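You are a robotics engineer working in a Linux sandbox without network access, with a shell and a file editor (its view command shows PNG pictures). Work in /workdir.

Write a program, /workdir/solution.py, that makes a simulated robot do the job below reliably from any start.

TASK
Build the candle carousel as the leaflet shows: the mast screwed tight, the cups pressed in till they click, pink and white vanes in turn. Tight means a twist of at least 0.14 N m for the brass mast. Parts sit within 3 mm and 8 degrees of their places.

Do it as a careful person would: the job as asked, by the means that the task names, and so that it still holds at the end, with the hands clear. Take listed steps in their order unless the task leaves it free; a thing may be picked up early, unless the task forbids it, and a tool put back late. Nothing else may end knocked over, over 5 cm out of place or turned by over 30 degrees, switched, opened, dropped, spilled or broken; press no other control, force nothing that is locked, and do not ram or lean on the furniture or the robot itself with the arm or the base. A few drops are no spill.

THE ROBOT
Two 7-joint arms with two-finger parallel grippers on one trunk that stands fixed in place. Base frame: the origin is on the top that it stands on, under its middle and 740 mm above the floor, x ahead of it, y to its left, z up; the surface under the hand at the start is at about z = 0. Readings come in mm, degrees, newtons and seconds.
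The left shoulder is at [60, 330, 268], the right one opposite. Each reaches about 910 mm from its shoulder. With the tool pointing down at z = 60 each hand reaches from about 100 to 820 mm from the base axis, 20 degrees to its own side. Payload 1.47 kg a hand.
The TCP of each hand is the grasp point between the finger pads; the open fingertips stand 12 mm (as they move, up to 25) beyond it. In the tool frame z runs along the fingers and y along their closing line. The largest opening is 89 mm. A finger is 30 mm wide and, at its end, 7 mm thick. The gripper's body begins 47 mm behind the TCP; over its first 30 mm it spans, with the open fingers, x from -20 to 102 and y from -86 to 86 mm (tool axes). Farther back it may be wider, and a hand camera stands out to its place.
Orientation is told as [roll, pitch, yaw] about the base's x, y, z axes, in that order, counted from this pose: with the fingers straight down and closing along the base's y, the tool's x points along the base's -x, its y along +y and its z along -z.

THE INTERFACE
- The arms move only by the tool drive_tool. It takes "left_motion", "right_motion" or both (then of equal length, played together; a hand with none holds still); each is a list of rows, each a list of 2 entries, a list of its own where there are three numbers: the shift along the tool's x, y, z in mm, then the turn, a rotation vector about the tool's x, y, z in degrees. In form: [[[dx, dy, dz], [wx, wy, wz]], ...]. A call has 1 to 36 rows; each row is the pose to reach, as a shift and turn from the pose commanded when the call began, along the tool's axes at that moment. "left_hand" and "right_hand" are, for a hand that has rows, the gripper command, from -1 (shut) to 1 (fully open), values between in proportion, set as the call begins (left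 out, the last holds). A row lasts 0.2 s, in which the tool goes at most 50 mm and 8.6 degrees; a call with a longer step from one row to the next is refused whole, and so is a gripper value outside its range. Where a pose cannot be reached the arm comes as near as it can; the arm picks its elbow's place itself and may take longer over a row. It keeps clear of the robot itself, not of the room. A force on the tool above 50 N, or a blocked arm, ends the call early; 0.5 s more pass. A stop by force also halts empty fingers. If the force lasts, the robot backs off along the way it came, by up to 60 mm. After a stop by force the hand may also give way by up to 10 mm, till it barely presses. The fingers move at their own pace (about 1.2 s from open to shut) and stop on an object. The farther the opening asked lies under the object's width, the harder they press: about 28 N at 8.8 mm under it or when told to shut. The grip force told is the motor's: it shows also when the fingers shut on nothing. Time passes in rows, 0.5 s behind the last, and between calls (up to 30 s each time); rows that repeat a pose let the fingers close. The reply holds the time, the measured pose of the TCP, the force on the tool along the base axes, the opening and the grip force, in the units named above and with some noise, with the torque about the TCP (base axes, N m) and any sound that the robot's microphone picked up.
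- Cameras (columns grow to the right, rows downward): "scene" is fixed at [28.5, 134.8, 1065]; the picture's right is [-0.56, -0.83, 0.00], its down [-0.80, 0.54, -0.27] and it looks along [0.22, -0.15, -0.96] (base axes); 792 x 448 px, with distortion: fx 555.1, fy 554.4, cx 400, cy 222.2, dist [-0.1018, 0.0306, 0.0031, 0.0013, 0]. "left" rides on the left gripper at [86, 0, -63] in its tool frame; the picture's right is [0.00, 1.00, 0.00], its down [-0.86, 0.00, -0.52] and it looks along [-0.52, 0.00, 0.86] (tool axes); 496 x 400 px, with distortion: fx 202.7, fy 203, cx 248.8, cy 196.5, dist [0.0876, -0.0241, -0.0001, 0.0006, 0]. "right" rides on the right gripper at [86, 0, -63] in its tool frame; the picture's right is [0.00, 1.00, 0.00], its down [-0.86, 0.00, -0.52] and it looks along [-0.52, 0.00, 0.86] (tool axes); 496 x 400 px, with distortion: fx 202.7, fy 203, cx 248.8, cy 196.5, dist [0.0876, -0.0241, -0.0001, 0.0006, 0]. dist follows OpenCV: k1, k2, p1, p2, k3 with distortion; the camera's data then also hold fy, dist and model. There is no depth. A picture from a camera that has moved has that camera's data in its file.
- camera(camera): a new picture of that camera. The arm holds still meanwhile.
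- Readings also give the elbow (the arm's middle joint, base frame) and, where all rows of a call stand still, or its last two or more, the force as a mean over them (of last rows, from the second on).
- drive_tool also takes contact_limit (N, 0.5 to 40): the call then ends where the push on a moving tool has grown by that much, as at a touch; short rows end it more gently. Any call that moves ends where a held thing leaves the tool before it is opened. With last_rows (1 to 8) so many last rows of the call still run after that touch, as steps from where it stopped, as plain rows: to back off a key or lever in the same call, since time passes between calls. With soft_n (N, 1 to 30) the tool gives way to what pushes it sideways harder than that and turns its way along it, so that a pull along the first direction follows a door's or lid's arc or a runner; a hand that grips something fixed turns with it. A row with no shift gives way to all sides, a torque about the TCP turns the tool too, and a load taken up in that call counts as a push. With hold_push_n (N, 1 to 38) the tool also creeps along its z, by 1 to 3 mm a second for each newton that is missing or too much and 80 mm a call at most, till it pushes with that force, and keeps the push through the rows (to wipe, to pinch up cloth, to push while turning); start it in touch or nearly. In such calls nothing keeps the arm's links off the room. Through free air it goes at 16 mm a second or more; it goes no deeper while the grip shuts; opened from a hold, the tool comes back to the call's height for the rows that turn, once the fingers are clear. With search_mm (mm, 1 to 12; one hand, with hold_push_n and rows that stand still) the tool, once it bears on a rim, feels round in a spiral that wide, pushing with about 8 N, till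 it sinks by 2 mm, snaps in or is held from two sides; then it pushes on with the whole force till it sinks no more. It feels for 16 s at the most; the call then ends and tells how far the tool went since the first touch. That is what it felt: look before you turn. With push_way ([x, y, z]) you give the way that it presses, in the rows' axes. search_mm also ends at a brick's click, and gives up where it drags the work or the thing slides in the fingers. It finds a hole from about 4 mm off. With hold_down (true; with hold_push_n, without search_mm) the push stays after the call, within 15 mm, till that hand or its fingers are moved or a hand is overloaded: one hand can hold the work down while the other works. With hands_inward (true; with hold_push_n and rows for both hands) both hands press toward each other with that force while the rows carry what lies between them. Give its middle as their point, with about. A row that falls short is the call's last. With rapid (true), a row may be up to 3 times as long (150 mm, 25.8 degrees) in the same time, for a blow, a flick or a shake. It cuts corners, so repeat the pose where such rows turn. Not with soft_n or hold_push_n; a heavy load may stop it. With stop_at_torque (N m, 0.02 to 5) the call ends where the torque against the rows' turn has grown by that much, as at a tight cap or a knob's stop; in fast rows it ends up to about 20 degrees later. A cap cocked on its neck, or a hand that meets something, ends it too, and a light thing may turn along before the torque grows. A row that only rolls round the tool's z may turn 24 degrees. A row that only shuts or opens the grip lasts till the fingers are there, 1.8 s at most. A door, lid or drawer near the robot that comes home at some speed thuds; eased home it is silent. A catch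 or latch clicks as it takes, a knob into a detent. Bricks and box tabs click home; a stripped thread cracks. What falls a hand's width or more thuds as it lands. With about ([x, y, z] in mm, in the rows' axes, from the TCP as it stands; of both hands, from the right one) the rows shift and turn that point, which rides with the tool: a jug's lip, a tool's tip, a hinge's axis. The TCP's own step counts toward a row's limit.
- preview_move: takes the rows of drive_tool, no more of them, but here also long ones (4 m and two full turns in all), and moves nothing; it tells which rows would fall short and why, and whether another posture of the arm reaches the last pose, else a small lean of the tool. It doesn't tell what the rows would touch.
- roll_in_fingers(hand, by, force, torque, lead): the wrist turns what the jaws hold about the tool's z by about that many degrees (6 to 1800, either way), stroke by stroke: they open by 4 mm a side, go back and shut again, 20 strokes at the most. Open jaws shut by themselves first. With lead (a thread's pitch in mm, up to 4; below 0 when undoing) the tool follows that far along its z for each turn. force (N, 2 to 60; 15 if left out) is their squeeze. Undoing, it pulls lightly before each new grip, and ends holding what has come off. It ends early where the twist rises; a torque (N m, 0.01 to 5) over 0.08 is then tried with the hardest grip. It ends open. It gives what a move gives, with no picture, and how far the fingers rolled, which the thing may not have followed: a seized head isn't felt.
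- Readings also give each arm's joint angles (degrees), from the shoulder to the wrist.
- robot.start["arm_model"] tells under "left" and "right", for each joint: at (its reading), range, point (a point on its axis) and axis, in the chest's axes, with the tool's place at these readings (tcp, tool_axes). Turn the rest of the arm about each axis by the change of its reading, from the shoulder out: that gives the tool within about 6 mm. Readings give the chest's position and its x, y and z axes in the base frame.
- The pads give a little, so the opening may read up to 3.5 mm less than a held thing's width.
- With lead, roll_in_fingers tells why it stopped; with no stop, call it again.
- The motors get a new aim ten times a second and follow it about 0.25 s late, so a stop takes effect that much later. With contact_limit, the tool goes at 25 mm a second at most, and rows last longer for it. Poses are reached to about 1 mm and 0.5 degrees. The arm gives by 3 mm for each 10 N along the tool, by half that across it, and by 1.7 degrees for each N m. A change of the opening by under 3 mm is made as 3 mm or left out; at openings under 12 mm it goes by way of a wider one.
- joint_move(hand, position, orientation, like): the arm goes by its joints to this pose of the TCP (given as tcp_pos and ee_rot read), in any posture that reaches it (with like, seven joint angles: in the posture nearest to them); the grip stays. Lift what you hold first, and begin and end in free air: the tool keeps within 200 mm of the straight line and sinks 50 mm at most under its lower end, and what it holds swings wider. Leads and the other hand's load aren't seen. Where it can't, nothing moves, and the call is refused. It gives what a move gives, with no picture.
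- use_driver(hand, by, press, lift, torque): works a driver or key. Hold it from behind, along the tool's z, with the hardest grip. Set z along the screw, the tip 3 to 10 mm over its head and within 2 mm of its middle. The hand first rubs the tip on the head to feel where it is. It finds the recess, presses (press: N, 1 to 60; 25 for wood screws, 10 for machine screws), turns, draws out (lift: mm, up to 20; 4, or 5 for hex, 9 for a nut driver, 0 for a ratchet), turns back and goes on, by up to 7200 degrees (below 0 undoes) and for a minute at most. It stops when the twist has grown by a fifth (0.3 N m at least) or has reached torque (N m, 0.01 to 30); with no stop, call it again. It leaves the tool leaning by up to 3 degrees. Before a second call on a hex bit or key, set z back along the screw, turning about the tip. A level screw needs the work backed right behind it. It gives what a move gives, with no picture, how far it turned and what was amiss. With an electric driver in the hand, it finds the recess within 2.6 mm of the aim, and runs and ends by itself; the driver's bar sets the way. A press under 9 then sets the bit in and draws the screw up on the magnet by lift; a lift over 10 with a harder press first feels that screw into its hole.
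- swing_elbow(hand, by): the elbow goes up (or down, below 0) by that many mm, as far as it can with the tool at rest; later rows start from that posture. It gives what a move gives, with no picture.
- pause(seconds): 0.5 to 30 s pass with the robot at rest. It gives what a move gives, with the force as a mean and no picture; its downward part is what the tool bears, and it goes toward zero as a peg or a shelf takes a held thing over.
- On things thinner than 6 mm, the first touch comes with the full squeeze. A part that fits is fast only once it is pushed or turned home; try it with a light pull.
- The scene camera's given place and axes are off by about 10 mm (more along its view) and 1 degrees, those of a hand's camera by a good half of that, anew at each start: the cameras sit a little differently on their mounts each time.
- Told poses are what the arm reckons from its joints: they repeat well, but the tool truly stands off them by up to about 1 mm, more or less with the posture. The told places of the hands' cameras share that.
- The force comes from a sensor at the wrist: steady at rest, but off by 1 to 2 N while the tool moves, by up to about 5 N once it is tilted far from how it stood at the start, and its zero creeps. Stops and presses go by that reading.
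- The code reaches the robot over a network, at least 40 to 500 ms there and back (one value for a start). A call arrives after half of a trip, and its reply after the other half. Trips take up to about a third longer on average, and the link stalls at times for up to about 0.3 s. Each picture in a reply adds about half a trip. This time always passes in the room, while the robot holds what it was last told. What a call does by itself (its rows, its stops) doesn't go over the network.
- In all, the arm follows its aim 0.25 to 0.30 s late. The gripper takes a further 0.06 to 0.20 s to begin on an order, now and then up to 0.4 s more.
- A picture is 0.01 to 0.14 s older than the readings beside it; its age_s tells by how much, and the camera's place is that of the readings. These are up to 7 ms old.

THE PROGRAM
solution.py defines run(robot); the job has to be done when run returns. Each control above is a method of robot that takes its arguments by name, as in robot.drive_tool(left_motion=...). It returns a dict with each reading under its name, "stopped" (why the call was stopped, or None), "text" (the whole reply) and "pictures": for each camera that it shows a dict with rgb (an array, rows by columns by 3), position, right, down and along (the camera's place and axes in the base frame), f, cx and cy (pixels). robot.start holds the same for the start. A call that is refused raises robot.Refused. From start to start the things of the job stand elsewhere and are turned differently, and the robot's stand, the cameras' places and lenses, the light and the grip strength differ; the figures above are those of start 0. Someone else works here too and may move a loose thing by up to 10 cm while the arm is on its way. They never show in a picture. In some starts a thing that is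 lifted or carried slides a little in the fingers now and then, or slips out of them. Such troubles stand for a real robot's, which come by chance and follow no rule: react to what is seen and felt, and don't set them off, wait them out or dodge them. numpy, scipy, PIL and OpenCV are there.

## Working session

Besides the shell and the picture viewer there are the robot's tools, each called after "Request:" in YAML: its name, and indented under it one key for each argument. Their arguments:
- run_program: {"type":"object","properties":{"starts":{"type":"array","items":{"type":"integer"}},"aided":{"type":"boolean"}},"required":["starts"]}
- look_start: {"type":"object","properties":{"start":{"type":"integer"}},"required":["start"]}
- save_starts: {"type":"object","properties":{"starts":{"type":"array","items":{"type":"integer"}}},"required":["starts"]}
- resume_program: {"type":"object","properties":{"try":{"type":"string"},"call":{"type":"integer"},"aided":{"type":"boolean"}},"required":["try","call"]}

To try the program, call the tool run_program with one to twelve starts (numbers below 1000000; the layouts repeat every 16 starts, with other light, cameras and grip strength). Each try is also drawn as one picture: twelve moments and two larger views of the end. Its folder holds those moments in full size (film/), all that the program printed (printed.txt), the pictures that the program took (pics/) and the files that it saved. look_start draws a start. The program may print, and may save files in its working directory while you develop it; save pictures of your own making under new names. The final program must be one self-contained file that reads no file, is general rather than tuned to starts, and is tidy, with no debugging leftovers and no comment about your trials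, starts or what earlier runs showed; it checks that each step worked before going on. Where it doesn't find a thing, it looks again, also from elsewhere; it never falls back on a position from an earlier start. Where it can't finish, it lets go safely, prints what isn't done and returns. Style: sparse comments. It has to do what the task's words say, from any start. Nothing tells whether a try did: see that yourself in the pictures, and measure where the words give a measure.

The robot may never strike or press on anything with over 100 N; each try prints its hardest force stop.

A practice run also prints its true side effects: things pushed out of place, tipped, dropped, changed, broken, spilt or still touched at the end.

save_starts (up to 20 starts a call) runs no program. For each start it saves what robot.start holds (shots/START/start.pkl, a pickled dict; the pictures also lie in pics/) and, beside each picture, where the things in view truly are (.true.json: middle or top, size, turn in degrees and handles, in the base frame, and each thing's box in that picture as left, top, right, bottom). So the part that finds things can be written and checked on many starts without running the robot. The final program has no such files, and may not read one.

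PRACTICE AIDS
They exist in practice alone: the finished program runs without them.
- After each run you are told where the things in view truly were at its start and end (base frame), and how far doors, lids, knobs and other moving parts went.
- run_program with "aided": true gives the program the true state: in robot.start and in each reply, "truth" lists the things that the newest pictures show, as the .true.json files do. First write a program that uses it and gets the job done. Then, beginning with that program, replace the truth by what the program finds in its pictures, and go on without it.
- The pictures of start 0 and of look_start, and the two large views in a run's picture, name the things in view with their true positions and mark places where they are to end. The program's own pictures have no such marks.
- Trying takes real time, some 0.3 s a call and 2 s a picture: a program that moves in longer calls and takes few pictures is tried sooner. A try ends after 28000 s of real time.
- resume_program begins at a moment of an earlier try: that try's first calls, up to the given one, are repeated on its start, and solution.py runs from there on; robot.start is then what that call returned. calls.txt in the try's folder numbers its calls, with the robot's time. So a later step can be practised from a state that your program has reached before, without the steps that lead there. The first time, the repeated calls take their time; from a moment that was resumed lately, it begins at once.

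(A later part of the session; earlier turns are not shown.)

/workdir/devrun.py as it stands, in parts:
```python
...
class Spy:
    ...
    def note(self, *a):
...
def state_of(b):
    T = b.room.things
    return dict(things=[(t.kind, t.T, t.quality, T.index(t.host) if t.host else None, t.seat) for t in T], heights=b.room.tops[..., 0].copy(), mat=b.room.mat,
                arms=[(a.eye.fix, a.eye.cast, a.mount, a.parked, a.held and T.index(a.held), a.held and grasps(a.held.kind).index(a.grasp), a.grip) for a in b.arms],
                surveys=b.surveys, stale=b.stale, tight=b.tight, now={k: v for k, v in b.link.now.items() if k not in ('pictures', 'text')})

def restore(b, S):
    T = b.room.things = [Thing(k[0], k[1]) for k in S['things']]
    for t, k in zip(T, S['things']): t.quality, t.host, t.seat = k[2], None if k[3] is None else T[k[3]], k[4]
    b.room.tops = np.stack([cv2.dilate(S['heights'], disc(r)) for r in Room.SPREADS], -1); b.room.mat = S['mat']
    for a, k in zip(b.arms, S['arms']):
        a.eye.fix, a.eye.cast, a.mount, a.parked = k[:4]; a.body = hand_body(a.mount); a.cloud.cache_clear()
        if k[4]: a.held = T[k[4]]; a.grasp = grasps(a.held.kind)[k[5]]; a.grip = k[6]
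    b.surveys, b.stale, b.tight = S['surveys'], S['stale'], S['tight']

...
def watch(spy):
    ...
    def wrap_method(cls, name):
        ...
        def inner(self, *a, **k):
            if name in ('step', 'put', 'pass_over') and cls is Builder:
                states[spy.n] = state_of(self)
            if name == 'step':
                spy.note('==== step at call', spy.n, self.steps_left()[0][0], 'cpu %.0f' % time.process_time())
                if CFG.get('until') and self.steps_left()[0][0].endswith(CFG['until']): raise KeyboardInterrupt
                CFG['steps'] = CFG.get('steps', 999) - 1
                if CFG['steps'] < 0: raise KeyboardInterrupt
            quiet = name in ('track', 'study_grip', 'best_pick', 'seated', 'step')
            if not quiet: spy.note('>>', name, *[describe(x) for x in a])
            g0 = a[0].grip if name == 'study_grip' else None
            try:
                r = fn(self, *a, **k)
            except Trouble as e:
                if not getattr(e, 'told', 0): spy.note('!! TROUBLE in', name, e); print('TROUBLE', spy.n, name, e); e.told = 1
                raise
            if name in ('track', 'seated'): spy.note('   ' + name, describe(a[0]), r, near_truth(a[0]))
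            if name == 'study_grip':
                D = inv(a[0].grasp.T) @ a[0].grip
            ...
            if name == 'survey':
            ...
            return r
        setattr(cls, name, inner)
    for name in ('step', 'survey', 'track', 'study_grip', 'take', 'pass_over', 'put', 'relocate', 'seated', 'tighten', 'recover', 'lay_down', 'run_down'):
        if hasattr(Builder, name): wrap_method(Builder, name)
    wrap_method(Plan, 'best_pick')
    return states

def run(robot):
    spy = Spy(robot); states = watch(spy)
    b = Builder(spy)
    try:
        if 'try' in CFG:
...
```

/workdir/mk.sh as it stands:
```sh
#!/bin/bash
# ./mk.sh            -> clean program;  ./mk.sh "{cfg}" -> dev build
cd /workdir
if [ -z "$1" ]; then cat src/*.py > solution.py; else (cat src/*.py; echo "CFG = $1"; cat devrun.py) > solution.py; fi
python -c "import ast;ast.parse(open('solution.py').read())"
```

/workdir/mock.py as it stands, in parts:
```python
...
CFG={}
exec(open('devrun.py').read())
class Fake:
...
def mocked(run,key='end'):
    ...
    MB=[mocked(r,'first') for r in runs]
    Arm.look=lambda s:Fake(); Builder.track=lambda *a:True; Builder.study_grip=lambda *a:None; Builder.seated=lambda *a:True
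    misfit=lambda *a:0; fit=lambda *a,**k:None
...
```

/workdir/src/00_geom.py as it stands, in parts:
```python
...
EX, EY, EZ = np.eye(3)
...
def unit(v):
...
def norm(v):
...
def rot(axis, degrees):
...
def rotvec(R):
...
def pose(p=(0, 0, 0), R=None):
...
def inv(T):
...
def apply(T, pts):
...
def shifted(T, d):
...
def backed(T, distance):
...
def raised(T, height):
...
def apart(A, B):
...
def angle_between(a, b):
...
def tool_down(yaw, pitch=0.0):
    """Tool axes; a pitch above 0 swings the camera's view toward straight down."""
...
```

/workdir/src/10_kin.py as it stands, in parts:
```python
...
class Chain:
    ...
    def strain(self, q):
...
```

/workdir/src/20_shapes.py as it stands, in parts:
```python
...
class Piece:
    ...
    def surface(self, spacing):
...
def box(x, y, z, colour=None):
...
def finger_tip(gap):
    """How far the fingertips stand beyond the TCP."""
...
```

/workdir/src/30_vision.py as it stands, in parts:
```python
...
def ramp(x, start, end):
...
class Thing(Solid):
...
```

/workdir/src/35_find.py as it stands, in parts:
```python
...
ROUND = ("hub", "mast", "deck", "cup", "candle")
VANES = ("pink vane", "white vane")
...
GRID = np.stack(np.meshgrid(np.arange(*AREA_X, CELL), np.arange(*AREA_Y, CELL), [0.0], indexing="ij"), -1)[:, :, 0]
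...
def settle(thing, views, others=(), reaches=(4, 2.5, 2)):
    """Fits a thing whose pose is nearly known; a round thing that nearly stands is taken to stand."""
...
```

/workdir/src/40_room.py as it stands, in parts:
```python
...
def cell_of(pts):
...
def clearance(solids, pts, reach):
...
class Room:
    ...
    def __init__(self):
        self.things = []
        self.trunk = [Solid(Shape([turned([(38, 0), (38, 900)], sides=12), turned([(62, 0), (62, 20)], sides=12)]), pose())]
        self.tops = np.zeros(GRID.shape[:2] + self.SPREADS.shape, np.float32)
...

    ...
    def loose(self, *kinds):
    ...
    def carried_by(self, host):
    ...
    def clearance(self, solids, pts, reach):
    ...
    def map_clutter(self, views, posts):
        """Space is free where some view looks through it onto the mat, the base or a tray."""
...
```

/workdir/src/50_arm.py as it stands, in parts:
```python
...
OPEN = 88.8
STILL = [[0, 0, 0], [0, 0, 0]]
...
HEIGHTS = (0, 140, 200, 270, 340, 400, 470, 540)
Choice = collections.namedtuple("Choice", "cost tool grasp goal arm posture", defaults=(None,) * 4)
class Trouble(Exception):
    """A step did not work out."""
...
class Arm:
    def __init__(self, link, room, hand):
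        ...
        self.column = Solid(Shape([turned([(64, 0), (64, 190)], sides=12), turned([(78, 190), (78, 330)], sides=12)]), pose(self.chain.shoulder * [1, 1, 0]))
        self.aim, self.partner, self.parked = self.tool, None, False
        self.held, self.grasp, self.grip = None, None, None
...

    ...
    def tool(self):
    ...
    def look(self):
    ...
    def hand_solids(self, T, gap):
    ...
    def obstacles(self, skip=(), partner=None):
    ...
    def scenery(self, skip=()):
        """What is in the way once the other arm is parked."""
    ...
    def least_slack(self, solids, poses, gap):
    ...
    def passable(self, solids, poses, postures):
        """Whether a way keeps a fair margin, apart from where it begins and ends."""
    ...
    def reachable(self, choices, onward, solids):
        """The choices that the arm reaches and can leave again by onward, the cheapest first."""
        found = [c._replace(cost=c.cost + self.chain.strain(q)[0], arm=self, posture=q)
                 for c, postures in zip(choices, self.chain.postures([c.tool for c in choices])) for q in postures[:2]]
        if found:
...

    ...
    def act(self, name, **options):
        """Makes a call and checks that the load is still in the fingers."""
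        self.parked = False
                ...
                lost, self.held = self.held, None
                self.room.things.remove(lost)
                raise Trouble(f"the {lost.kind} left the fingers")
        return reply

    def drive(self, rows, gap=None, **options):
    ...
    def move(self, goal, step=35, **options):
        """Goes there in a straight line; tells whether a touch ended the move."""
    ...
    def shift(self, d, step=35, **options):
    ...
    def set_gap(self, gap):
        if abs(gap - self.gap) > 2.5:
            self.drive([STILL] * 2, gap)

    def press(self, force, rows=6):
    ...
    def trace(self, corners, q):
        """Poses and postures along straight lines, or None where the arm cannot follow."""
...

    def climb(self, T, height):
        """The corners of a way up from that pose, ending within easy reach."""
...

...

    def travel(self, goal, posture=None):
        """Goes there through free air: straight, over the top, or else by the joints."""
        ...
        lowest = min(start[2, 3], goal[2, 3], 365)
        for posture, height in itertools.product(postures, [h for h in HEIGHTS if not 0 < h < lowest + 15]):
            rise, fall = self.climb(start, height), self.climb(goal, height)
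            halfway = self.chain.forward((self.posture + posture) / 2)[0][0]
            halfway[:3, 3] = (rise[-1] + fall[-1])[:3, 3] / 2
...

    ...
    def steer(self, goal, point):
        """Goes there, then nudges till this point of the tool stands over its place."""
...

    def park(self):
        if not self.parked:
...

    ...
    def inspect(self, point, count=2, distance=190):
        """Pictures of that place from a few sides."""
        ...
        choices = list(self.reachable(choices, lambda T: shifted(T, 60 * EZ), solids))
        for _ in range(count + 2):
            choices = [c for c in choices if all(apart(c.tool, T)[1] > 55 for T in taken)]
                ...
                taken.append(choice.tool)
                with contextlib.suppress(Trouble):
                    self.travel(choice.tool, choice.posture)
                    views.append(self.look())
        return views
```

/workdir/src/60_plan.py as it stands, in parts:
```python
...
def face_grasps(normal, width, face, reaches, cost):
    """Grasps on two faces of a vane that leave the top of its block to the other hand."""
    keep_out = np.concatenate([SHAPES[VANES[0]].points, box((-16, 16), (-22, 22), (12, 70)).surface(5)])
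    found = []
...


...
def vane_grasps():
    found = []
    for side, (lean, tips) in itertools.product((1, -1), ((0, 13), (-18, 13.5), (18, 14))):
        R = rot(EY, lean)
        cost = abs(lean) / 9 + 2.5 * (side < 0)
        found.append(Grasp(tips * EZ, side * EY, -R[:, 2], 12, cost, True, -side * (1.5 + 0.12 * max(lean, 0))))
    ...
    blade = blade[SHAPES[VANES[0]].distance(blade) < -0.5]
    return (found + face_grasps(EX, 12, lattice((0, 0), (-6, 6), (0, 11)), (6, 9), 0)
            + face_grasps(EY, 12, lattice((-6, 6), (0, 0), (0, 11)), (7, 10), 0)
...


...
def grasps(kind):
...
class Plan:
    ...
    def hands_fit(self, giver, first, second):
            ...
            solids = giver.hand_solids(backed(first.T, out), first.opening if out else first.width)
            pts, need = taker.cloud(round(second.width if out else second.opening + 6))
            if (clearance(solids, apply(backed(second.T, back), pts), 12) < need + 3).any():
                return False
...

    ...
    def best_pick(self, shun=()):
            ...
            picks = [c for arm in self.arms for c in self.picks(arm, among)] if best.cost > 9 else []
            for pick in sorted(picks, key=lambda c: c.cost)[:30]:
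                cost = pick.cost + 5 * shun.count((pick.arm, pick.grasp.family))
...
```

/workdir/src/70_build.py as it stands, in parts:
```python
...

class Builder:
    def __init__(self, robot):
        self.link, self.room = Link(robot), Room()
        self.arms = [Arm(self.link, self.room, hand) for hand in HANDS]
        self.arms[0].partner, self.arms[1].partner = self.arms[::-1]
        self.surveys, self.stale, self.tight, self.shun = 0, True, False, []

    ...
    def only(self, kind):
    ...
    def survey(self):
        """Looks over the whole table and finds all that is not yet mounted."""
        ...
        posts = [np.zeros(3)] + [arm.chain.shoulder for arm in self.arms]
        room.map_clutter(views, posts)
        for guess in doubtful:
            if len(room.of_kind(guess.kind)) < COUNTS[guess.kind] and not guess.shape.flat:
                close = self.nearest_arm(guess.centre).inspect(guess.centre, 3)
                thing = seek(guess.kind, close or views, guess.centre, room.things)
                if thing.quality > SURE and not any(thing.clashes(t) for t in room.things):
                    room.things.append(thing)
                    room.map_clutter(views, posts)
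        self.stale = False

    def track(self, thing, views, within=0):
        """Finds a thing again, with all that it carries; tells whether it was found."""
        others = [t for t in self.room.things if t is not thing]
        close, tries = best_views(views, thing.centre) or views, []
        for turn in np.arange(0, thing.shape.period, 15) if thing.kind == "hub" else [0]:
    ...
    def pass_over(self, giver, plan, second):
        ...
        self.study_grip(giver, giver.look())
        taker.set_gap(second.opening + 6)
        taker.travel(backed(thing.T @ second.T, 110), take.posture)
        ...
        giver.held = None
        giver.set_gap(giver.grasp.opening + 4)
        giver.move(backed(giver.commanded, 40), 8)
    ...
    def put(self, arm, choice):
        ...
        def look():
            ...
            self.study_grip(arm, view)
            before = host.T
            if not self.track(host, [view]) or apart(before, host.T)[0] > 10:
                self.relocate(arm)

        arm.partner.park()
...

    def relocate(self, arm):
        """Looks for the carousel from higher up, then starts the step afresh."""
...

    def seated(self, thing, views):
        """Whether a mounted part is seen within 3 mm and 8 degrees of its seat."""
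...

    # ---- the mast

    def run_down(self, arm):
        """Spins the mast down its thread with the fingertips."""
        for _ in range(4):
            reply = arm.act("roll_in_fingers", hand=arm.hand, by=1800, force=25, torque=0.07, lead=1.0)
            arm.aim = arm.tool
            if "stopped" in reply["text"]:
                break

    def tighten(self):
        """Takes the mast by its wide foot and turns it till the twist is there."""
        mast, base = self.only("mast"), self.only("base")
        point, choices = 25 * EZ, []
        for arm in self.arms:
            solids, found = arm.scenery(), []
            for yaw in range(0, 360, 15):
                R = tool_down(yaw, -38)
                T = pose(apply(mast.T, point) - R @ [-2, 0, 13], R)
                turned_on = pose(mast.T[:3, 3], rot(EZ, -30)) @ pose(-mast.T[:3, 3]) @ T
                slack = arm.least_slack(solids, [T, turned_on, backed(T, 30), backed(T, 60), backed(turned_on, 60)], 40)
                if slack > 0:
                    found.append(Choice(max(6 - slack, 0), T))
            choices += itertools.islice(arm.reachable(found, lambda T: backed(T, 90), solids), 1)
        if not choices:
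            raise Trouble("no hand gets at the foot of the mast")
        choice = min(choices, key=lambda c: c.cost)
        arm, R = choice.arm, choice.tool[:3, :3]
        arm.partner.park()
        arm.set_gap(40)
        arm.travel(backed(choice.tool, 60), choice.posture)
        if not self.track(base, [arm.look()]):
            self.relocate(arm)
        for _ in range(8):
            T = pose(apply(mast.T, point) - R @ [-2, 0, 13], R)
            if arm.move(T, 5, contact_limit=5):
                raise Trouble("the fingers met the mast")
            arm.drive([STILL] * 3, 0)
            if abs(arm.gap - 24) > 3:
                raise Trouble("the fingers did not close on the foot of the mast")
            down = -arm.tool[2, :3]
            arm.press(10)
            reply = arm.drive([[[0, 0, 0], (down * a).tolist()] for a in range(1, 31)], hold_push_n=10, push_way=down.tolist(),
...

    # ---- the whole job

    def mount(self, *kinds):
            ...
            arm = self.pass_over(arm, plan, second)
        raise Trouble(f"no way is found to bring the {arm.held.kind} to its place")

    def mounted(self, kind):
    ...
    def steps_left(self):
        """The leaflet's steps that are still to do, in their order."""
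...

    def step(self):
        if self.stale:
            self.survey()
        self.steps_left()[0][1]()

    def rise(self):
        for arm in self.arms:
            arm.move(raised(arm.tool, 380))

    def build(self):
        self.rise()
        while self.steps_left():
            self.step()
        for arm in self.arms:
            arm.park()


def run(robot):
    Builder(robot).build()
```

```bash
cd /workdir && python - <<'E'
s=open('src/60_plan.py').read()
s=s.replace("box((-16, 16), (-22, 22), (12, 70)).surface(5)","box((-16, 16), (-18, 18), (14, 70)).surface(5)")
s=s.replace("((0, 13), (-18, 13.5), (18, 14))):","((0, 13), (0, 15.5), (-18, 13.5), (18, 14))):")
s=s.replace("cost = abs(lean) / 9 + 2.5 * (side < 0)","cost = abs(lean) / 9 + 2.5 * (side < 0) + (tips > 15)")
s=s.replace("(0, 11)), (6, 9), 0)","(0, 11)), (6, 8, 10), 0)")
s=s.replace("""            pts, need = taker.cloud(round(second.width if out else second.opening + 6))
            if (clearance(solids, apply(backed(second.T, back), pts), 12) < need + 3).any():""","""            pts, need = taker.cloud(round(second.width if out else second.opening))
            if (clearance(solids, apply(backed(second.T, back), pts), 12) < 1.6 * need + 1).any():""")
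open('src/60_plan.py','w').write(s)
s=open('src/70_build.py').read()
s=s.replace("taker.set_gap(second.opening + 6)","taker.set_gap(second.opening)").replace("giver.set_gap(giver.grasp.opening + 4)","giver.set_gap(giver.grasp.opening)")
open('src/70_build.py','w').write(s)
E
time python t20.py 020 2>&1 | cut -c1-200 | head -30; python t21.py 020 | cut -c1-160 | grep -v "t25\|t18 \|t16 "
```

```text
pink vane@[179.9 -36.   16.9] t71 y-72 q0.85 blade [ 0.3 -0.9  0.3] up [0.9 0.4 0.3] top True
    left 3 ['w12.1 c6.5 t16 on14', 'w2 c13.2 t48 on6']
    right 10 ['w12.1 c5.5 t16 on14', 'w2 c5.8 t47 on6']
pink vane@[429.1 -81.9  32.1] t2 y-90 q0.82 blade [ 0. -1. -0.] up [ 0. -0.  1.] top True
    left 8 ['w12 c1.2 t2 on0']
    right 13 ['w12 c1.2 t2 on0', 'w2 c6.2 t62 on6']
pink vane@[ 316.8 -192.8   25.2] t89 y137 q0.79 blade [-0.7  0.7  0.2] up [-0.7 -0.7  0. ] top True
    left 40 ['w2 c3.4 t32 on6', 'w12.1 c4.2 t9 on6']
    right 40 ['w2 c3.2 t32 on6', 'w12.1 c4.2 t9 on6']
white vane@[ 485.1 -201.4    9. ] t72 y-138 q0.84 blade [-0.7 -0.7  0. ] up [ 0.6 -0.7  0.3] top True
    left 16 ['w12.1 c4.6 t2 on14']
    right 11 ['w12.1 c4.6 t2 on14']
white vane@[ 263.  -276.4   16.1] t88 y-68 q0.83 blade [ 0.4 -0.9 -0.1] up [0.9 0.4 0. ] top True
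    left 33 ['w12.1 c3.8 t6 on6', 'w2 c4.9 t43 on6']
    right 40 ['w12.1 c5.4 t17 on14', 'w2 c6.6 t43 on6']
white vane@[ 145.7 -131.9    8.5] t74 y101 q0.83 blade [-0.2  1.   0. ] up [-0.9 -0.2  0.3] top True
    left 8 ['w2 c6.1 t46 on6']
    right 10 ['w2 c5.9 t46 on6']
740 1.151642084121704 Counter({(12, 1): 222, (2, 0): 214, (3.6, 0): 164, (12, 0): 140})
pink vane@[179.9 -36.   16.9] t71 y-72 q0.85 [ 0.3 -0.9  0.3] minz -0.1267317834511914
white vane@[ 485.1 -201.4    9. ] t72 y-138 q0.84 [ 0.  -0.9  0.3] minz 0.5664185891999951
   t2 c3.3 tip[ 0.  -4.7 -9.8] slack1.9 at [ 499.2 -189.4   14.1] (tool [15.3 11.5 19.3])
   t2 c2.8 tip[ 0.  -4.8 -8.1] slack0.9 at [ 500.2 -190.5   14.7] (tool [15.3 11.5 19.3])
   t2 c2.6 tip[  0.   -2.8 -10.4] slack0.7 at [ 494.4 -193.6   15.8] (tool [15.3 17.9 15.8])
   t2 c2.1 tip[ 0.  -2.9 -8.8] slack-0.1 at [ 495.4 -194.7   16.4] (tool [15.3 17.9 15.8])
   t2 c3.2 tip[  0.   -1.  -12.5] slack1.8 at [ 493.4 -192.5   15.8] (tool [15.3 17.9 13.5])
   t2 c2.2 tip[  0.   -0.9 -11. ] slack0.8 at [ 494.4 -193.6   16.1] (tool [15.3 17.9 13.5])
   t2 c1.7 tip[ 0.  -1.  -9.4] slack0.1 at [ 495.4 -194.7   16.7] (tool [15.3 17.9 13.5])
white vane@[ 145.7 -131.9    8.5] t74 y101 q0.83 [ 0.  -1.   0.3] minz -0.41988208716553554
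   t2 c3.3 tip[ 0.  -4.7 -9.8] slack-4.1 at [ 184.8 -174.1    8.9] (tool [-15.3 -19.2  24.9])
   t2 c2.8 tip[ 0.  -4.8 -8.1] slack-3.0 at [ 183.4 -174.4    9.5] (tool [-15.3 -19.2  24.9])
   t2 c2.6 tip[  0.   -2.8 -10.4] slack-4.6 at [ 184.9 -174.1    6.9] (tool [-15.3 -19.2  24.9])
   t2 c2.1 tip[ 0.  -2.9 -8.8] slack-3.1 at [ 183.4 -174.4    7.5] (tool [-15.3 -19.2  24.9])
   t2 c3.2 tip[  0.   -1.  -12.5] slack-6.0 at [ 186.3 -173.4    7. ] (tool [-15.3 -18.8  22.7])
   t2 c2.2 tip[  0.   -0.9 -11. ] slack-4.6 at [ 184.9 -174.1    4.9] (tool [-15.3 -19.2  24.9])
   t2 c1.7 tip[ 0.  -1.  -9.4] slack-3.1 at [ 183.5 -174.4    5.5] (tool [-15.3 -19.2  24.9])
real	0m10.262s
user	0m10.418s
sys	0m0.048s
```

```bash
cd /workdir && cat > t22.py <<'E'
exec(open('mock.py').read().split("if __name__")[0])
m,b=mocked(glob.glob('runs/020*')[0],'first')
t=b.room.loose('white vane')[0]; giver,taker=b.arms
G=[g for g in vane_grasps() if g.width==12 and abs(g.T[0,1])>.5 and angle_between((t.T@g.T)[:3,2],-EZ)<5]
for first in G[4:8]:
  print('tip',apply(first.T,[0,0,finger_tip(12)]),first.T[0,1],first.T[:3,0])
  for second in vane_grasps()[:2]+vane_grasps()[4:6]:
    r=[]
    for out, back in ((0, 0), (0, 25), (25, 0)):
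        solids = giver.hand_solids(backed(first.T, out), first.opening if out else first.width)
        pts, need = taker.cloud(round(second.width if out else second.opening))
        c=clearance(solids, apply(backed(second.T, back), pts), 12); k=(c-need*1.6).argmin(); r.append('%.1f/%d %s'%(c[k],need[k],np.round(pts[k])))
    print('   ',r)
E
python t22.py
```

```text
tip [  0.   -2.8 -10.4] 0.9999999999989999 [-0.   0.3  1. ]
    ['-5.4/3 [ -5. -59. -70.]', '-9.8/3 [ -7. -65. -45.]', '12.0/5 [ -36.  -27. -145.]']
    ['-0.8/5 [  9. -51. -65.]', '-8.1/3 [ -7. -65. -45.]', '12.0/5 [ -36.  -27. -145.]']
    ['-5.4/3 [  2.  59. -70.]', '-9.8/3 [  7.  65. -45.]', '12.0/5 [ -36.  -27. -145.]']
    ['-0.7/5 [  9.  51. -65.]', '-8.1/3 [  7.  65. -45.]', '12.0/5 [ -36.  -27. -145.]']
tip [  0.   -2.8 -10.4] -0.9999999999989999 [ 0.  -0.3 -1. ]
    ['1.8/1 [-15. -19.  25.]', '12.0/5 [ -36.  -27. -145.]', '12.0/5 [ -36.  -27. -145.]']
    ['4.2/1 [-15. -19.  25.]', '12.0/5 [ -36.  -27. -145.]', '12.0/5 [ -36.  -27. -145.]']
    ['1.8/1 [-14.  19.  25.]', '12.0/5 [ -36.  -27. -145.]', '12.0/5 [ -36.  -27. -145.]']
    ['4.2/1 [-15.  19.  25.]', '12.0/5 [ -36.  -27. -145.]', '12.0/5 [ -36.  -27. -145.]']
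tip [ 0.  -2.9 -8.8] 0.9999999999989999 [-0.   0.3  1. ]
    ['-6.2/3 [  2. -59. -70.]', '-9.8/3 [ -7. -65. -45.]', '12.0/5 [ -36.  -27. -145.]']
    ['-4.8/3 [ -5. -59. -70.]', '-9.1/3 [ -7. -65. -45.]', '12.0/5 [ -36.  -27. -145.]']
    ['-6.2/3 [ -5.  59. -70.]', '-9.8/3 [  7.  65. -45.]', '12.0/5 [ -36.  -27. -145.]']
    ['-4.8/3 [  2.  59. -70.]', '-9.1/3 [  7.  65. -45.]', '12.0/5 [ -36.  -27. -145.]']
tip [ 0.  -2.9 -8.8] -0.9999999999989999 [ 0.  -0.3 -1. ]
    ['0.3/1 [-15. -19.  25.]', '12.0/5 [ -36.  -27. -145.]', '12.0/5 [ -36.  -27. -145.]']
    ['2.7/1 [-15. -19.  25.]', '12.0/5 [ -36.  -27. -145.]', '12.0/5 [ -36.  -27. -145.]']
    ['0.3/1 [-10.  19.  25.]', '12.0/5 [ -36.  -27. -145.]', '12.0/5 [ -36.  -27. -145.]']
    ['2.7/1 [-14.  19.  25.]', '12.0/5 [ -36.  -27. -145.]', '12.0/5 [ -36.  -27. -145.]']
```

```bash
cd /workdir && python - <<'E'
s=open('src/50_arm.py').read()
s=s.replace("""        found = [c._replace(cost=c.cost + self.chain.strain(q)[0], arm=self, posture=q)
""","""        def crowding(T):
            return 5 * ramp(norm((T[:3, 3] - self.partner.chain.shoulder)[:2]), 300, 130)
        found = [c._replace(cost=c.cost + crowding(c.tool) + self.chain.strain(q)[0], arm=self, posture=q)
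""")
open('src/50_arm.py','w').write(s)
s=open('src/60_plan.py').read()
s=s.replace("for pick in sorted(picks, key=lambda c: c.cost)[:30]:","for pick in sorted(picks, key=lambda c: c.cost):")
open('src/60_plan.py','w').write(s)
E
WHY=1 python mock.py 020 | tail -1 | cut -c1-920
```

```text
020_start0 34s sw2 mas:L8/t0/c1 dec:L57.4/t41/c4 cup:L19.4/t25/c9 cup:L19.4/t25/c9 cup:R19.4/t0/c7 TROUBLE the right arm finds no free way [mount>fetch>take>take>_travel>travel]
```

```bash
cd /workdir && WHY=1 python mock.py 020 | tail -8 | head -7| cut -c1-220
```

```text
WHY right [141.1 159.8 110.8] [ 85.  14.  -4. 120.   1.  46. -70.] -> [152.  153.2  98.3] [[ 79.  21.   0. 124.  -0.  35.   1.]]
 h 0 dq10 k7/18 sp-5 (ends 15 15) hand-5 links[30. 30. 30. 24. 34. 34. 22. 35. 26. 42.] at[145. 157. 106.]
 h 200 dq9 k13/31 sp-5 (ends 15 15) hand-5 links[30. 30. 30. 24. 34. 36. 28. 32. 26. 37.] at[145. 157. 200.]
 h 340 dq9 k17/51 sp-23 (ends 15 15) hand-23 links[30. 30. 30. 24. 34. 36. 31. 26. 26. 33.] at[141. 160. 340.]
   swing k17/97 sp-23 (ends 15 15) hand-23 links[30. 30. 30. 24. 34. 36. 31. 26. 26. 33.] at[141. 160. 340.]
 h 400 dq9 k19/59 sp-33 (ends 15 15) hand-33 links[30. 30. 30. 24. 34. 36. 31. 26. 26. 42.] at[141. 160. 372.]
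   swing k19/105 sp-33 (ends 15 15) hand-33 links[30. 30. 30. 24. 34. 36. 31. 26. 26. 42.] at[141. 160. 372.]
```

```bash
cd /workdir && python - <<'E'
s=open('src/50_arm.py').read()
a=s.index("    def climb(self, T, height"); b=s.index("    def travel(self")
s=s[:a]+'''    def climb(self, T, height, aside=0):
        """The corners of a way up from that pose, ending within easy reach and that far toward open space."""
        out = (T[:3, 3] - 200 * T[:3, 2] - self.chain.shoulder) * [1, 1, 0]
        pull = (np.clip(norm(out), 230, 560) - norm(out)) * unit(out) * (height > 200)
        pull += aside * unit(([400, self.side * 150, 0] - T[:3, 3]) * [1, 1, 0])
        if norm(pull) < 10:
            return [T, raised(T, height)]
        return [T, raised(T, min(height, 170)), shifted(raised(T, height), pull)]

    def can_leave(self, T, q):
        ways = (self.trace(self.climb(T, 340, aside), q) for aside in (0, 90))
        return any(way and self.passable(self.scenery(), *way) for way in ways)

'''+s[b:]
s=s.replace("""        for posture, height in itertools.product(postures, [h for h in HEIGHTS if not 0 < h < lowest + 15]):
            rise, fall = self.climb(start, height), self.climb(goal, height)
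""","""        for posture, aside, height in itertools.product(postures, (0, 90), [h for h in HEIGHTS if not 0 < h < lowest + 15]):
            rise, fall = self.climb(start, height, aside), self.climb(goal, height, aside)
""")
s=s.replace("""                with contextlib.suppress(Trouble):
                    self.travel(choice.tool, choice.posture)
                    views.append(self.look())
""","""                if self.can_leave(choice.tool, choice.posture):
                    with contextlib.suppress(Trouble):
                        self.travel(choice.tool, choice.posture)
                        views.append(self.look())
""").replace("for _ in range(count + 2):","for _ in range(count + 3):")
open('src/50_arm.py','w').write(s)
E
WHY=1 python mock.py 020 | tail -1 | cut -c1-920
```

```text
020_start0 118s sw20 mas:L8/t0/c1 dec:L57.4/t41/c4 cup:L19.4/t25/c9 cup:L19.4/t25/c9 cup:R19.4/t0/c7 cup:L19.4/t0/c4 can:L13/t0/c2 can:L13/t0/c2 can:L13/t0/c3 can:R13/t0/c3 hub:R16/t0/c2 pin:L12/t2/c1(hub) whi:R12/t17/c15>12(hub) pin:R2/t32/c12>12(hub) whi:R12/t2/c14>12(hub) pin:R2/t47/c15 TROUBLE the right arm finds no free way [mount>fetch>take>take>_travel>travel]
```

```bash
cd /workdir && python - <<'E'
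s=open('src/70_build.py').read()

# survey adopts parts that are found in their seats
s=s.replace("""                    room.map_clutter(views, posts)
        self.stale = False
""","""                    room.map_clutter(views, posts)
        for thing in room.loose(*ROUND, *VANES):
            with contextlib.suppress(Trouble):
                self.adopt(thing)
        self.stale = False

    def adopt(self, thing):
        \"\"\"Counts a part as mounted if it is found in a seat.\"\"\"
        host, seats = self.seats(thing.kind)
        for seat in seats:
            off = inv(host.T @ seat) @ thing.T
            if in_place(thing.kind, off) and off[2, 3] < (4.5 if thing.kind == "mast" else 1.5):
                thing.host, thing.seat = host, inv(host.T) @ thing.T
""")
s=s.replace("""

class Builder:""","""PATIENCE = 7


def in_place(kind, off):
    \"\"\"Whether a part that is this far off its seat counts as seated.\"\"\"
    turn = apart(off, pose())[1] if kind in VANES else angle_between(off[:3, 2], EZ)
    return norm(off[:2, 3]) < 3 and abs(off[2, 3]) < (5.5 if kind == "mast" else 2.5) and turn < 8


class Builder:""")

a=s.index("    def seated(self"); b=s.index("    # ---- the mast")
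s=s[:a]+'''    def verify(self, things, views):
        """Takes a part that is not seen in its seat off the list of those mounted."""
        for thing in things:
            seen = Thing(thing.kind, thing.T)
            settle(seen, views, [t for t in self.room.things if t is not thing])
            if seen.quality < 0.25 or not in_place(thing.kind, inv(thing.T) @ seen.T):
                gone = [thing] + self.room.carried_by(thing)
                self.room.things = [t for t in self.room.things if t not in gone]
                self.stale, self.tight = True, self.tight and thing.kind != "mast"
                raise Trouble(f"the {thing.kind} is not seen in its place")

    def check(self, arm, thing):
        arm.set_gap(max(arm.gap, 30))
        views = arm.inspect(thing.centre)
        if views:
            self.track(thing.host, views)
            if thing.kind == "hub":
                self.track(thing, views)
            self.verify([thing], views)

    def lay_down(self, arm):
        """Sets the load on a free spot of the mat; a round part is stood up if it can be."""
        thing, room = arm.held, self.room
        arm.partner.park()
        solids, cells = arm.obstacles(), GRID[::8, ::8][room.mat[::8, ::8]]
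        cells = cells[room.clearance(solids + [arm.column], cells + 88 * EZ, 88) > 70]
        free = np.minimum(clearance(solids, cells, 88), 88 - room.tops[tuple(cell_of(cells).T)].astype(bool).sum(1) * 12.0)
        spots = cells[np.argsort(np.linalg.norm(cells - [330, 0, 0], axis=1) - 8 * np.minimum(free, 70))[:6]]
        turns = [tool_down(0, pitch) @ arm.grip[:3, :3].T for pitch in (0, -25, 25, -45)] + [np.eye(3)] * (thing.kind in ROUND)
        choices = []
        for spot, R, yaw in itertools.product(spots, turns, range(0, 360, 45)):
            T = pose(spot, rot(EZ, yaw) @ R) @ pose(-thing.shape.centre)
            T = shifted(T, -apply(T, thing.shape.points)[:, 2].min() * EZ)
            if arm.slack(solids, T @ arm.grip, arm.grasp.opening) > 0:
                fall = 0 if thing.kind in ROUND and T[2, 2] > 0.999 else apply(T, thing.shape.centre)[2]
                choices.append(Choice(fall / 3 + norm(spot - spots[0]) / 100, T @ arm.grip))
        choice = next(arm.reachable(choices, lambda T: shifted(T, 100 * EZ), solids), None)
        if choice is None:
            raise Trouble(f"there is no room to lay the {thing.kind} down")
        arm.travel(shifted(choice.tool, 50 * EZ), choice.posture)
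        arm.shift(-54 * EZ, 3, contact_limit=3)
        arm.held, self.stale = None, True
        arm.set_gap(arm.grasp.opening + 6)
        arm.move(backed(arm.commanded, 60), 10)

'''+s[b:]

a=s.index("    def run_down(self"); b=s.index("    # ---- the whole job")
s=s[:a]+'''    def run_down(self, arm):
        """Spins the mast down its thread with the fingertips."""
        for _ in range(4):
            reply = arm.act("roll_in_fingers", hand=arm.hand, by=1800, force=25, torque=0.07, lead=1.0)
            arm.aim = arm.tool
            if "stopped" in reply["text"]:
                break

    def reach_mast(self, grips, opening):
        """Brings a hand round the mounted mast in one of these grips."""
        mast, choices = self.only("mast"), []
        for arm in self.arms:
            solids, found = arm.scenery(), []
            for grip in grips:
                T, turned_on = mast.T @ grip, mast.T @ pose(R=rot(EZ, -30)) @ grip
                slack = arm.least_slack(solids, [T, turned_on, backed(T, 30), backed(T, 60), backed(turned_on, 60)], opening)
                if slack > 0:
                    found.append(Choice(max(6 - slack, 0), T, goal=inv(pose(mast.T[:3, 3])) @ T))
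            choices += itertools.islice(arm.reachable(found, lambda T: backed(T, 90), solids), 1)
        if not choices:
            raise Trouble("no hand gets at the mast")
        choice = min(choices, key=lambda c: c.cost)
        arm = choice.arm
        arm.partner.park()
        arm.set_gap(opening)
        arm.travel(backed(choice.tool, 75), choice.posture)
        self.locate(arm, mast.host, arm.look())
        goal = pose(mast.T[:3, 3]) @ choice.goal
        arm.steer(backed(goal, 50), np.zeros(3))
        if arm.move(goal, 5, contact_limit=5):
            raise Trouble("the fingers met the mast")
        return arm, goal

    def twist(self):
        """Takes the mast by its wide foot and turns it; tells whether the twist is there."""
        centre = np.array([-2.0, 0, 13])
        turns = [tool_down(yaw, -38) for yaw in range(0, 360, 15)]
        arm, goal = self.reach_mast([pose(25 * EZ - R @ centre, R) for R in turns], 40)
        for _ in range(6):
            arm.move(goal, 5, contact_limit=5)
            arm.drive([STILL] * 3, 0)
            if abs(arm.gap - 24) > 3:
                raise Trouble("the fingers did not close on the foot of the mast")
            down = -arm.tool[2, :3]
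            arm.press(10)
            reply = arm.drive([[[0, 0, 0], (down * a).tolist()] for a in range(1, 31)], hold_push_n=10, push_way=down.tolist(),
                              about=centre.tolist(), stop_at_torque=0.22)
            arm.aim = arm.tool
            arm.set_gap(40)
            tight = "torque grew" in (reply["stopped"] or "")
            if tight:
                break
        arm.move(backed(arm.commanded, 75), 15)
        return tight

    def tighten(self):
        self.tight = self.twist()
        if not self.tight:
            arm, _ = self.reach_mast([g.T for g in grasps("mast") if g.width == 8], 24)
            self.run_down(arm)
            arm.move(backed(arm.commanded, 60), 10)
            raise Trouble("the mast is not tight yet")

'''+s[b:]

s=s.replace("""            before = host.T
            if not self.track(host, [view]) or apart(before, host.T)[0] > 10:
                self.relocate(arm)
""","""            self.locate(arm, host, view)
""")
a=s.index("    def relocate(self"); b=s.index("    def verify(self")
s=s[:a]+'''    def locate(self, arm, host, view):
        """Finds the base or the hub in this view; else looks for it from higher up and breaks off."""
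        before = host.T
        if self.track(host, [view]) and apart(before, host.T)[0] < 10:
            return
        arm.get_clear()
        base = self.only("base")
        views = arm.inspect(base.centre, 3, 380)
        if views and self.track(base, views, 170) and host is not base:
            self.track(host, views)
        raise Trouble("the carousel is not where it was")

'''+s[b:]

s=s.replace("""        raise Trouble(f"no way is found to bring the {arm.held.kind} to its place")
""","""        kind = arm.held.kind
        self.lay_down(arm)
        raise Trouble(f"the {kind} has to be taken afresh")
""")
a=s.index("    def step(self):")
s=s[:a]+'''    def step(self):
        if self.stale and not any(arm.held for arm in self.arms):
            self.survey()
        if self.steps_left():
            self.steps_left()[0][1]()

    def recover(self, let_go):
        """Gets the hands away from the work, and lays a load down if told to."""
        for arm in sorted(self.arms, key=lambda arm: arm.held is not None):
            with contextlib.suppress(Trouble):
                arm.get_clear()
                if arm.held and let_go:
                    self.lay_down(arm)
        self.stale |= let_go

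    def rise(self):
        for arm in self.arms:
            arm.move(raised(arm.tool, 380))

    def build(self):
        self.rise()
        setbacks = collections.Counter()
        while self.steps_left() and max(setbacks.values(), default=0) < PATIENCE:
            stage = len(self.steps_left())
            try:
                self.step()
            except Trouble as trouble:
                print(f"Setback: {trouble}.")
                setbacks[stage] += 1
                self.recover(let_go=setbacks[stage] % 3 == 0)
        self.recover(let_go=True)
        for arm in self.arms:
            with contextlib.suppress(Trouble):
                arm.park()
        left = [name for name, _ in self.steps_left()]
        print("Not done: " + ", ".join(left) + "." if left else "The carousel is built.")


def run(robot):
    Builder(robot).build()
'''
open('src/70_build.py','w').write(s)

s=open('src/50_arm.py').read()
s=s.replace("""                self.room.things.remove(lost)
""","""                self.room.things.remove(lost)
                self.room.stale = True
""")
s=s.replace("""    def park(self):""","""    def get_clear(self):
        \"\"\"Draws empty fingers back, or lifts the load, till there is room around them.\"\"\"
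        for _ in range(6):
            if self.slack(self.obstacles(), self.tool, self.gap, laden=self.held is not None) > 11:
                break
            if self.held is None:
                self.set_gap(max(self.gap, self.opening))
            self.shift(30 * (EZ if self.held else -self.tool[:3, 2]), 5, contact_limit=12)

    def park(self):""")
s=s.replace("""        if abs(gap - self.gap) > 2.5:
""","""        self.opening = gap
        if abs(gap - self.gap) > 2.5:
""")
s=s.replace("self.aim, self.partner, self.parked = self.tool, None, False","self.aim, self.opening, self.partner, self.parked = self.tool, OPEN, None, False")
open('src/50_arm.py','w').write(s)
s=open('src/70_build.py').read()
s=s.replace("self.surveys, self.stale, self.tight, self.shun = 0, True, False, []","self.surveys, self.tight, self.shun = 0, False, []").replace("self.stale","self.room.stale")
open('src/70_build.py','w').write(s)
s=open('src/40_room.py').read()
s=s.replace("        self.things = []\n","        self.things, self.stale = [], True\n")
open('src/40_room.py','w').write(s)
s=open('devrun.py').read()
s=s.replace("stale=b.stale","stale=b.room.stale").replace("b.surveys, b.stale,","b.surveys, b.room.stale,")
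s=s.replace("'relocate', 'seated', 'tighten',","'reach_mast', 'twist', 'tighten',").replace("if name in ('track', 'seated'):","if name == 'track':")
s=s.replace("""    wrap_method(Plan, 'best_pick')
""","""    wrap_method(Plan, 'best_pick')
    global in_place
    plain = in_place
    def in_place(kind, off):
        if norm(off[:3, 3]) < 20: spy.note('   in_place', kind, off[:3, 3], rotvec(off[:3, :3]), plain(kind, off))
        return plain(kind, off)
""").replace("print('TROUBLE', spy.n, name, e); ","")
open('devrun.py','w').write(s)
s=open('mock.py').read()
s=s.replace("Builder.seated=lambda *a:True","Builder.verify=lambda *a:None")
open('mock.py','w').write(s)
E
grep -n "stale" src/*.py | wc -l; timeout 50 python mock.py 020 | tail -3; ./mk.sh "dict(until='candle')"
```

```text
13
```

Request:
run_program:
  starts: [0]
  aided: true

```text
start 0: the program ran to its end; ended at 1020 s after 498 calls; force stops 0; side effects: none; picture: runs/021_start0/film.png
truly, at the start (base frame, mm): carousel base middle [322.0, 78.0, 17.0], turned -104.0 degrees; toadstool deck middle [377.0, 364.0, 28.0], turned -92.0 degrees; red chime candle middle [276.0, 389.0, 39.0], turned -92.0 degrees; red chime candle middle [274.0, 349.0, 39.0], turned -92.0 degrees; red chime candle middle [273.0, 309.0, 39.0], turned -92.0 degrees; red chime candle middle [272.0, 269.0, 39.0], turned -92.0 degrees; rotor hub middle [229.0, -141.0, 46.0], turned -90.0 degrees; pink vane middle [429.0, -81.0, 31.0], turned -90.0 degrees; white vane middle [146.0, -131.0, 8.0], turned 101.0 degrees; pink vane middle [180.0, -35.0, 17.0], turned -72.0 degrees; white vane middle [263.0, -276.0, 15.0], turned -69.0 degrees; pink vane middle [317.0, -192.0, 24.0], turned 138.0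 degrees; white vane middle [485.0, -201.0, 8.0], turned -138.0 degrees; brass mast middle [380.0, 276.0, 92.0], turned -92.0 degrees; brass candle cup middle [100.0, 198.0, 13.0], turned -85.0 degrees; brass candle cup middle [142.0, 436.0, 13.0], turned 97.0 degrees
truly, at the end (base frame, mm): carousel base middle [319.0, 77.0, 17.0], turned -120.0 degrees; toadstool deck middle [318.0, 77.0, 68.0], turned -162.0 degrees; red chime candle middle [276.0, 389.0, 39.0], turned -92.0 degrees; red chime candle middle [274.0, 349.0, 39.0], turned -92.0 degrees; red chime candle middle [273.0, 309.0, 39.0], turned -92.0 degrees; red chime candle middle [272.0, 269.0, 39.0], turned -92.0 degrees; rotor hub middle [229.0, -141.0, 46.0], turned -90.0 degrees; pink vane middle [429.0, -81.0, 31.0], turned -90.0 degrees; white vane middle [146.0, -131.0, 8.0], turned 101.0 degrees; pink vane middle [180.0, -35.0, 17.0], turned -72.0 degrees; white vane middle [263.0, -276.0, 15.0], turned -69.0 degrees; pink vane middle [317.0, -192.0, 24.0], turned 138.0 degrees; white vane middle [485.0, -201.0, 8.0], turned -138.0 degrees; brass mast middle [319.0, 77.0, 102.0], turned 163.0 degrees; brass candle cup middle [263.0, 62.0, 26.0], turned -162.0 degrees; brass candle cup middle [334.0, 21.0, 26.0], turned -16.0 degrees
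Setback: the cup does not go in.
Setback: the cup is not where it was.
Setback: the cup does not go in.
Setback: the cup has to be taken afresh.
Setback: the right arm finds no free way.
Setback: the right arm finds no free way.
Setback: the right arm finds no free way.
Setback: the right arm finds no free way.
Setback: the right arm finds no free way.
Not done: mount a cup, mount a candle, mount a candle, mount a candle, mount a candle, mount a hub, mount a pink vane, mount a white vane, mount a pink vane, mount a white vane, mount a pink vane, mount a white vane.
calls 498 pics 82 cpu 112 left 12
```

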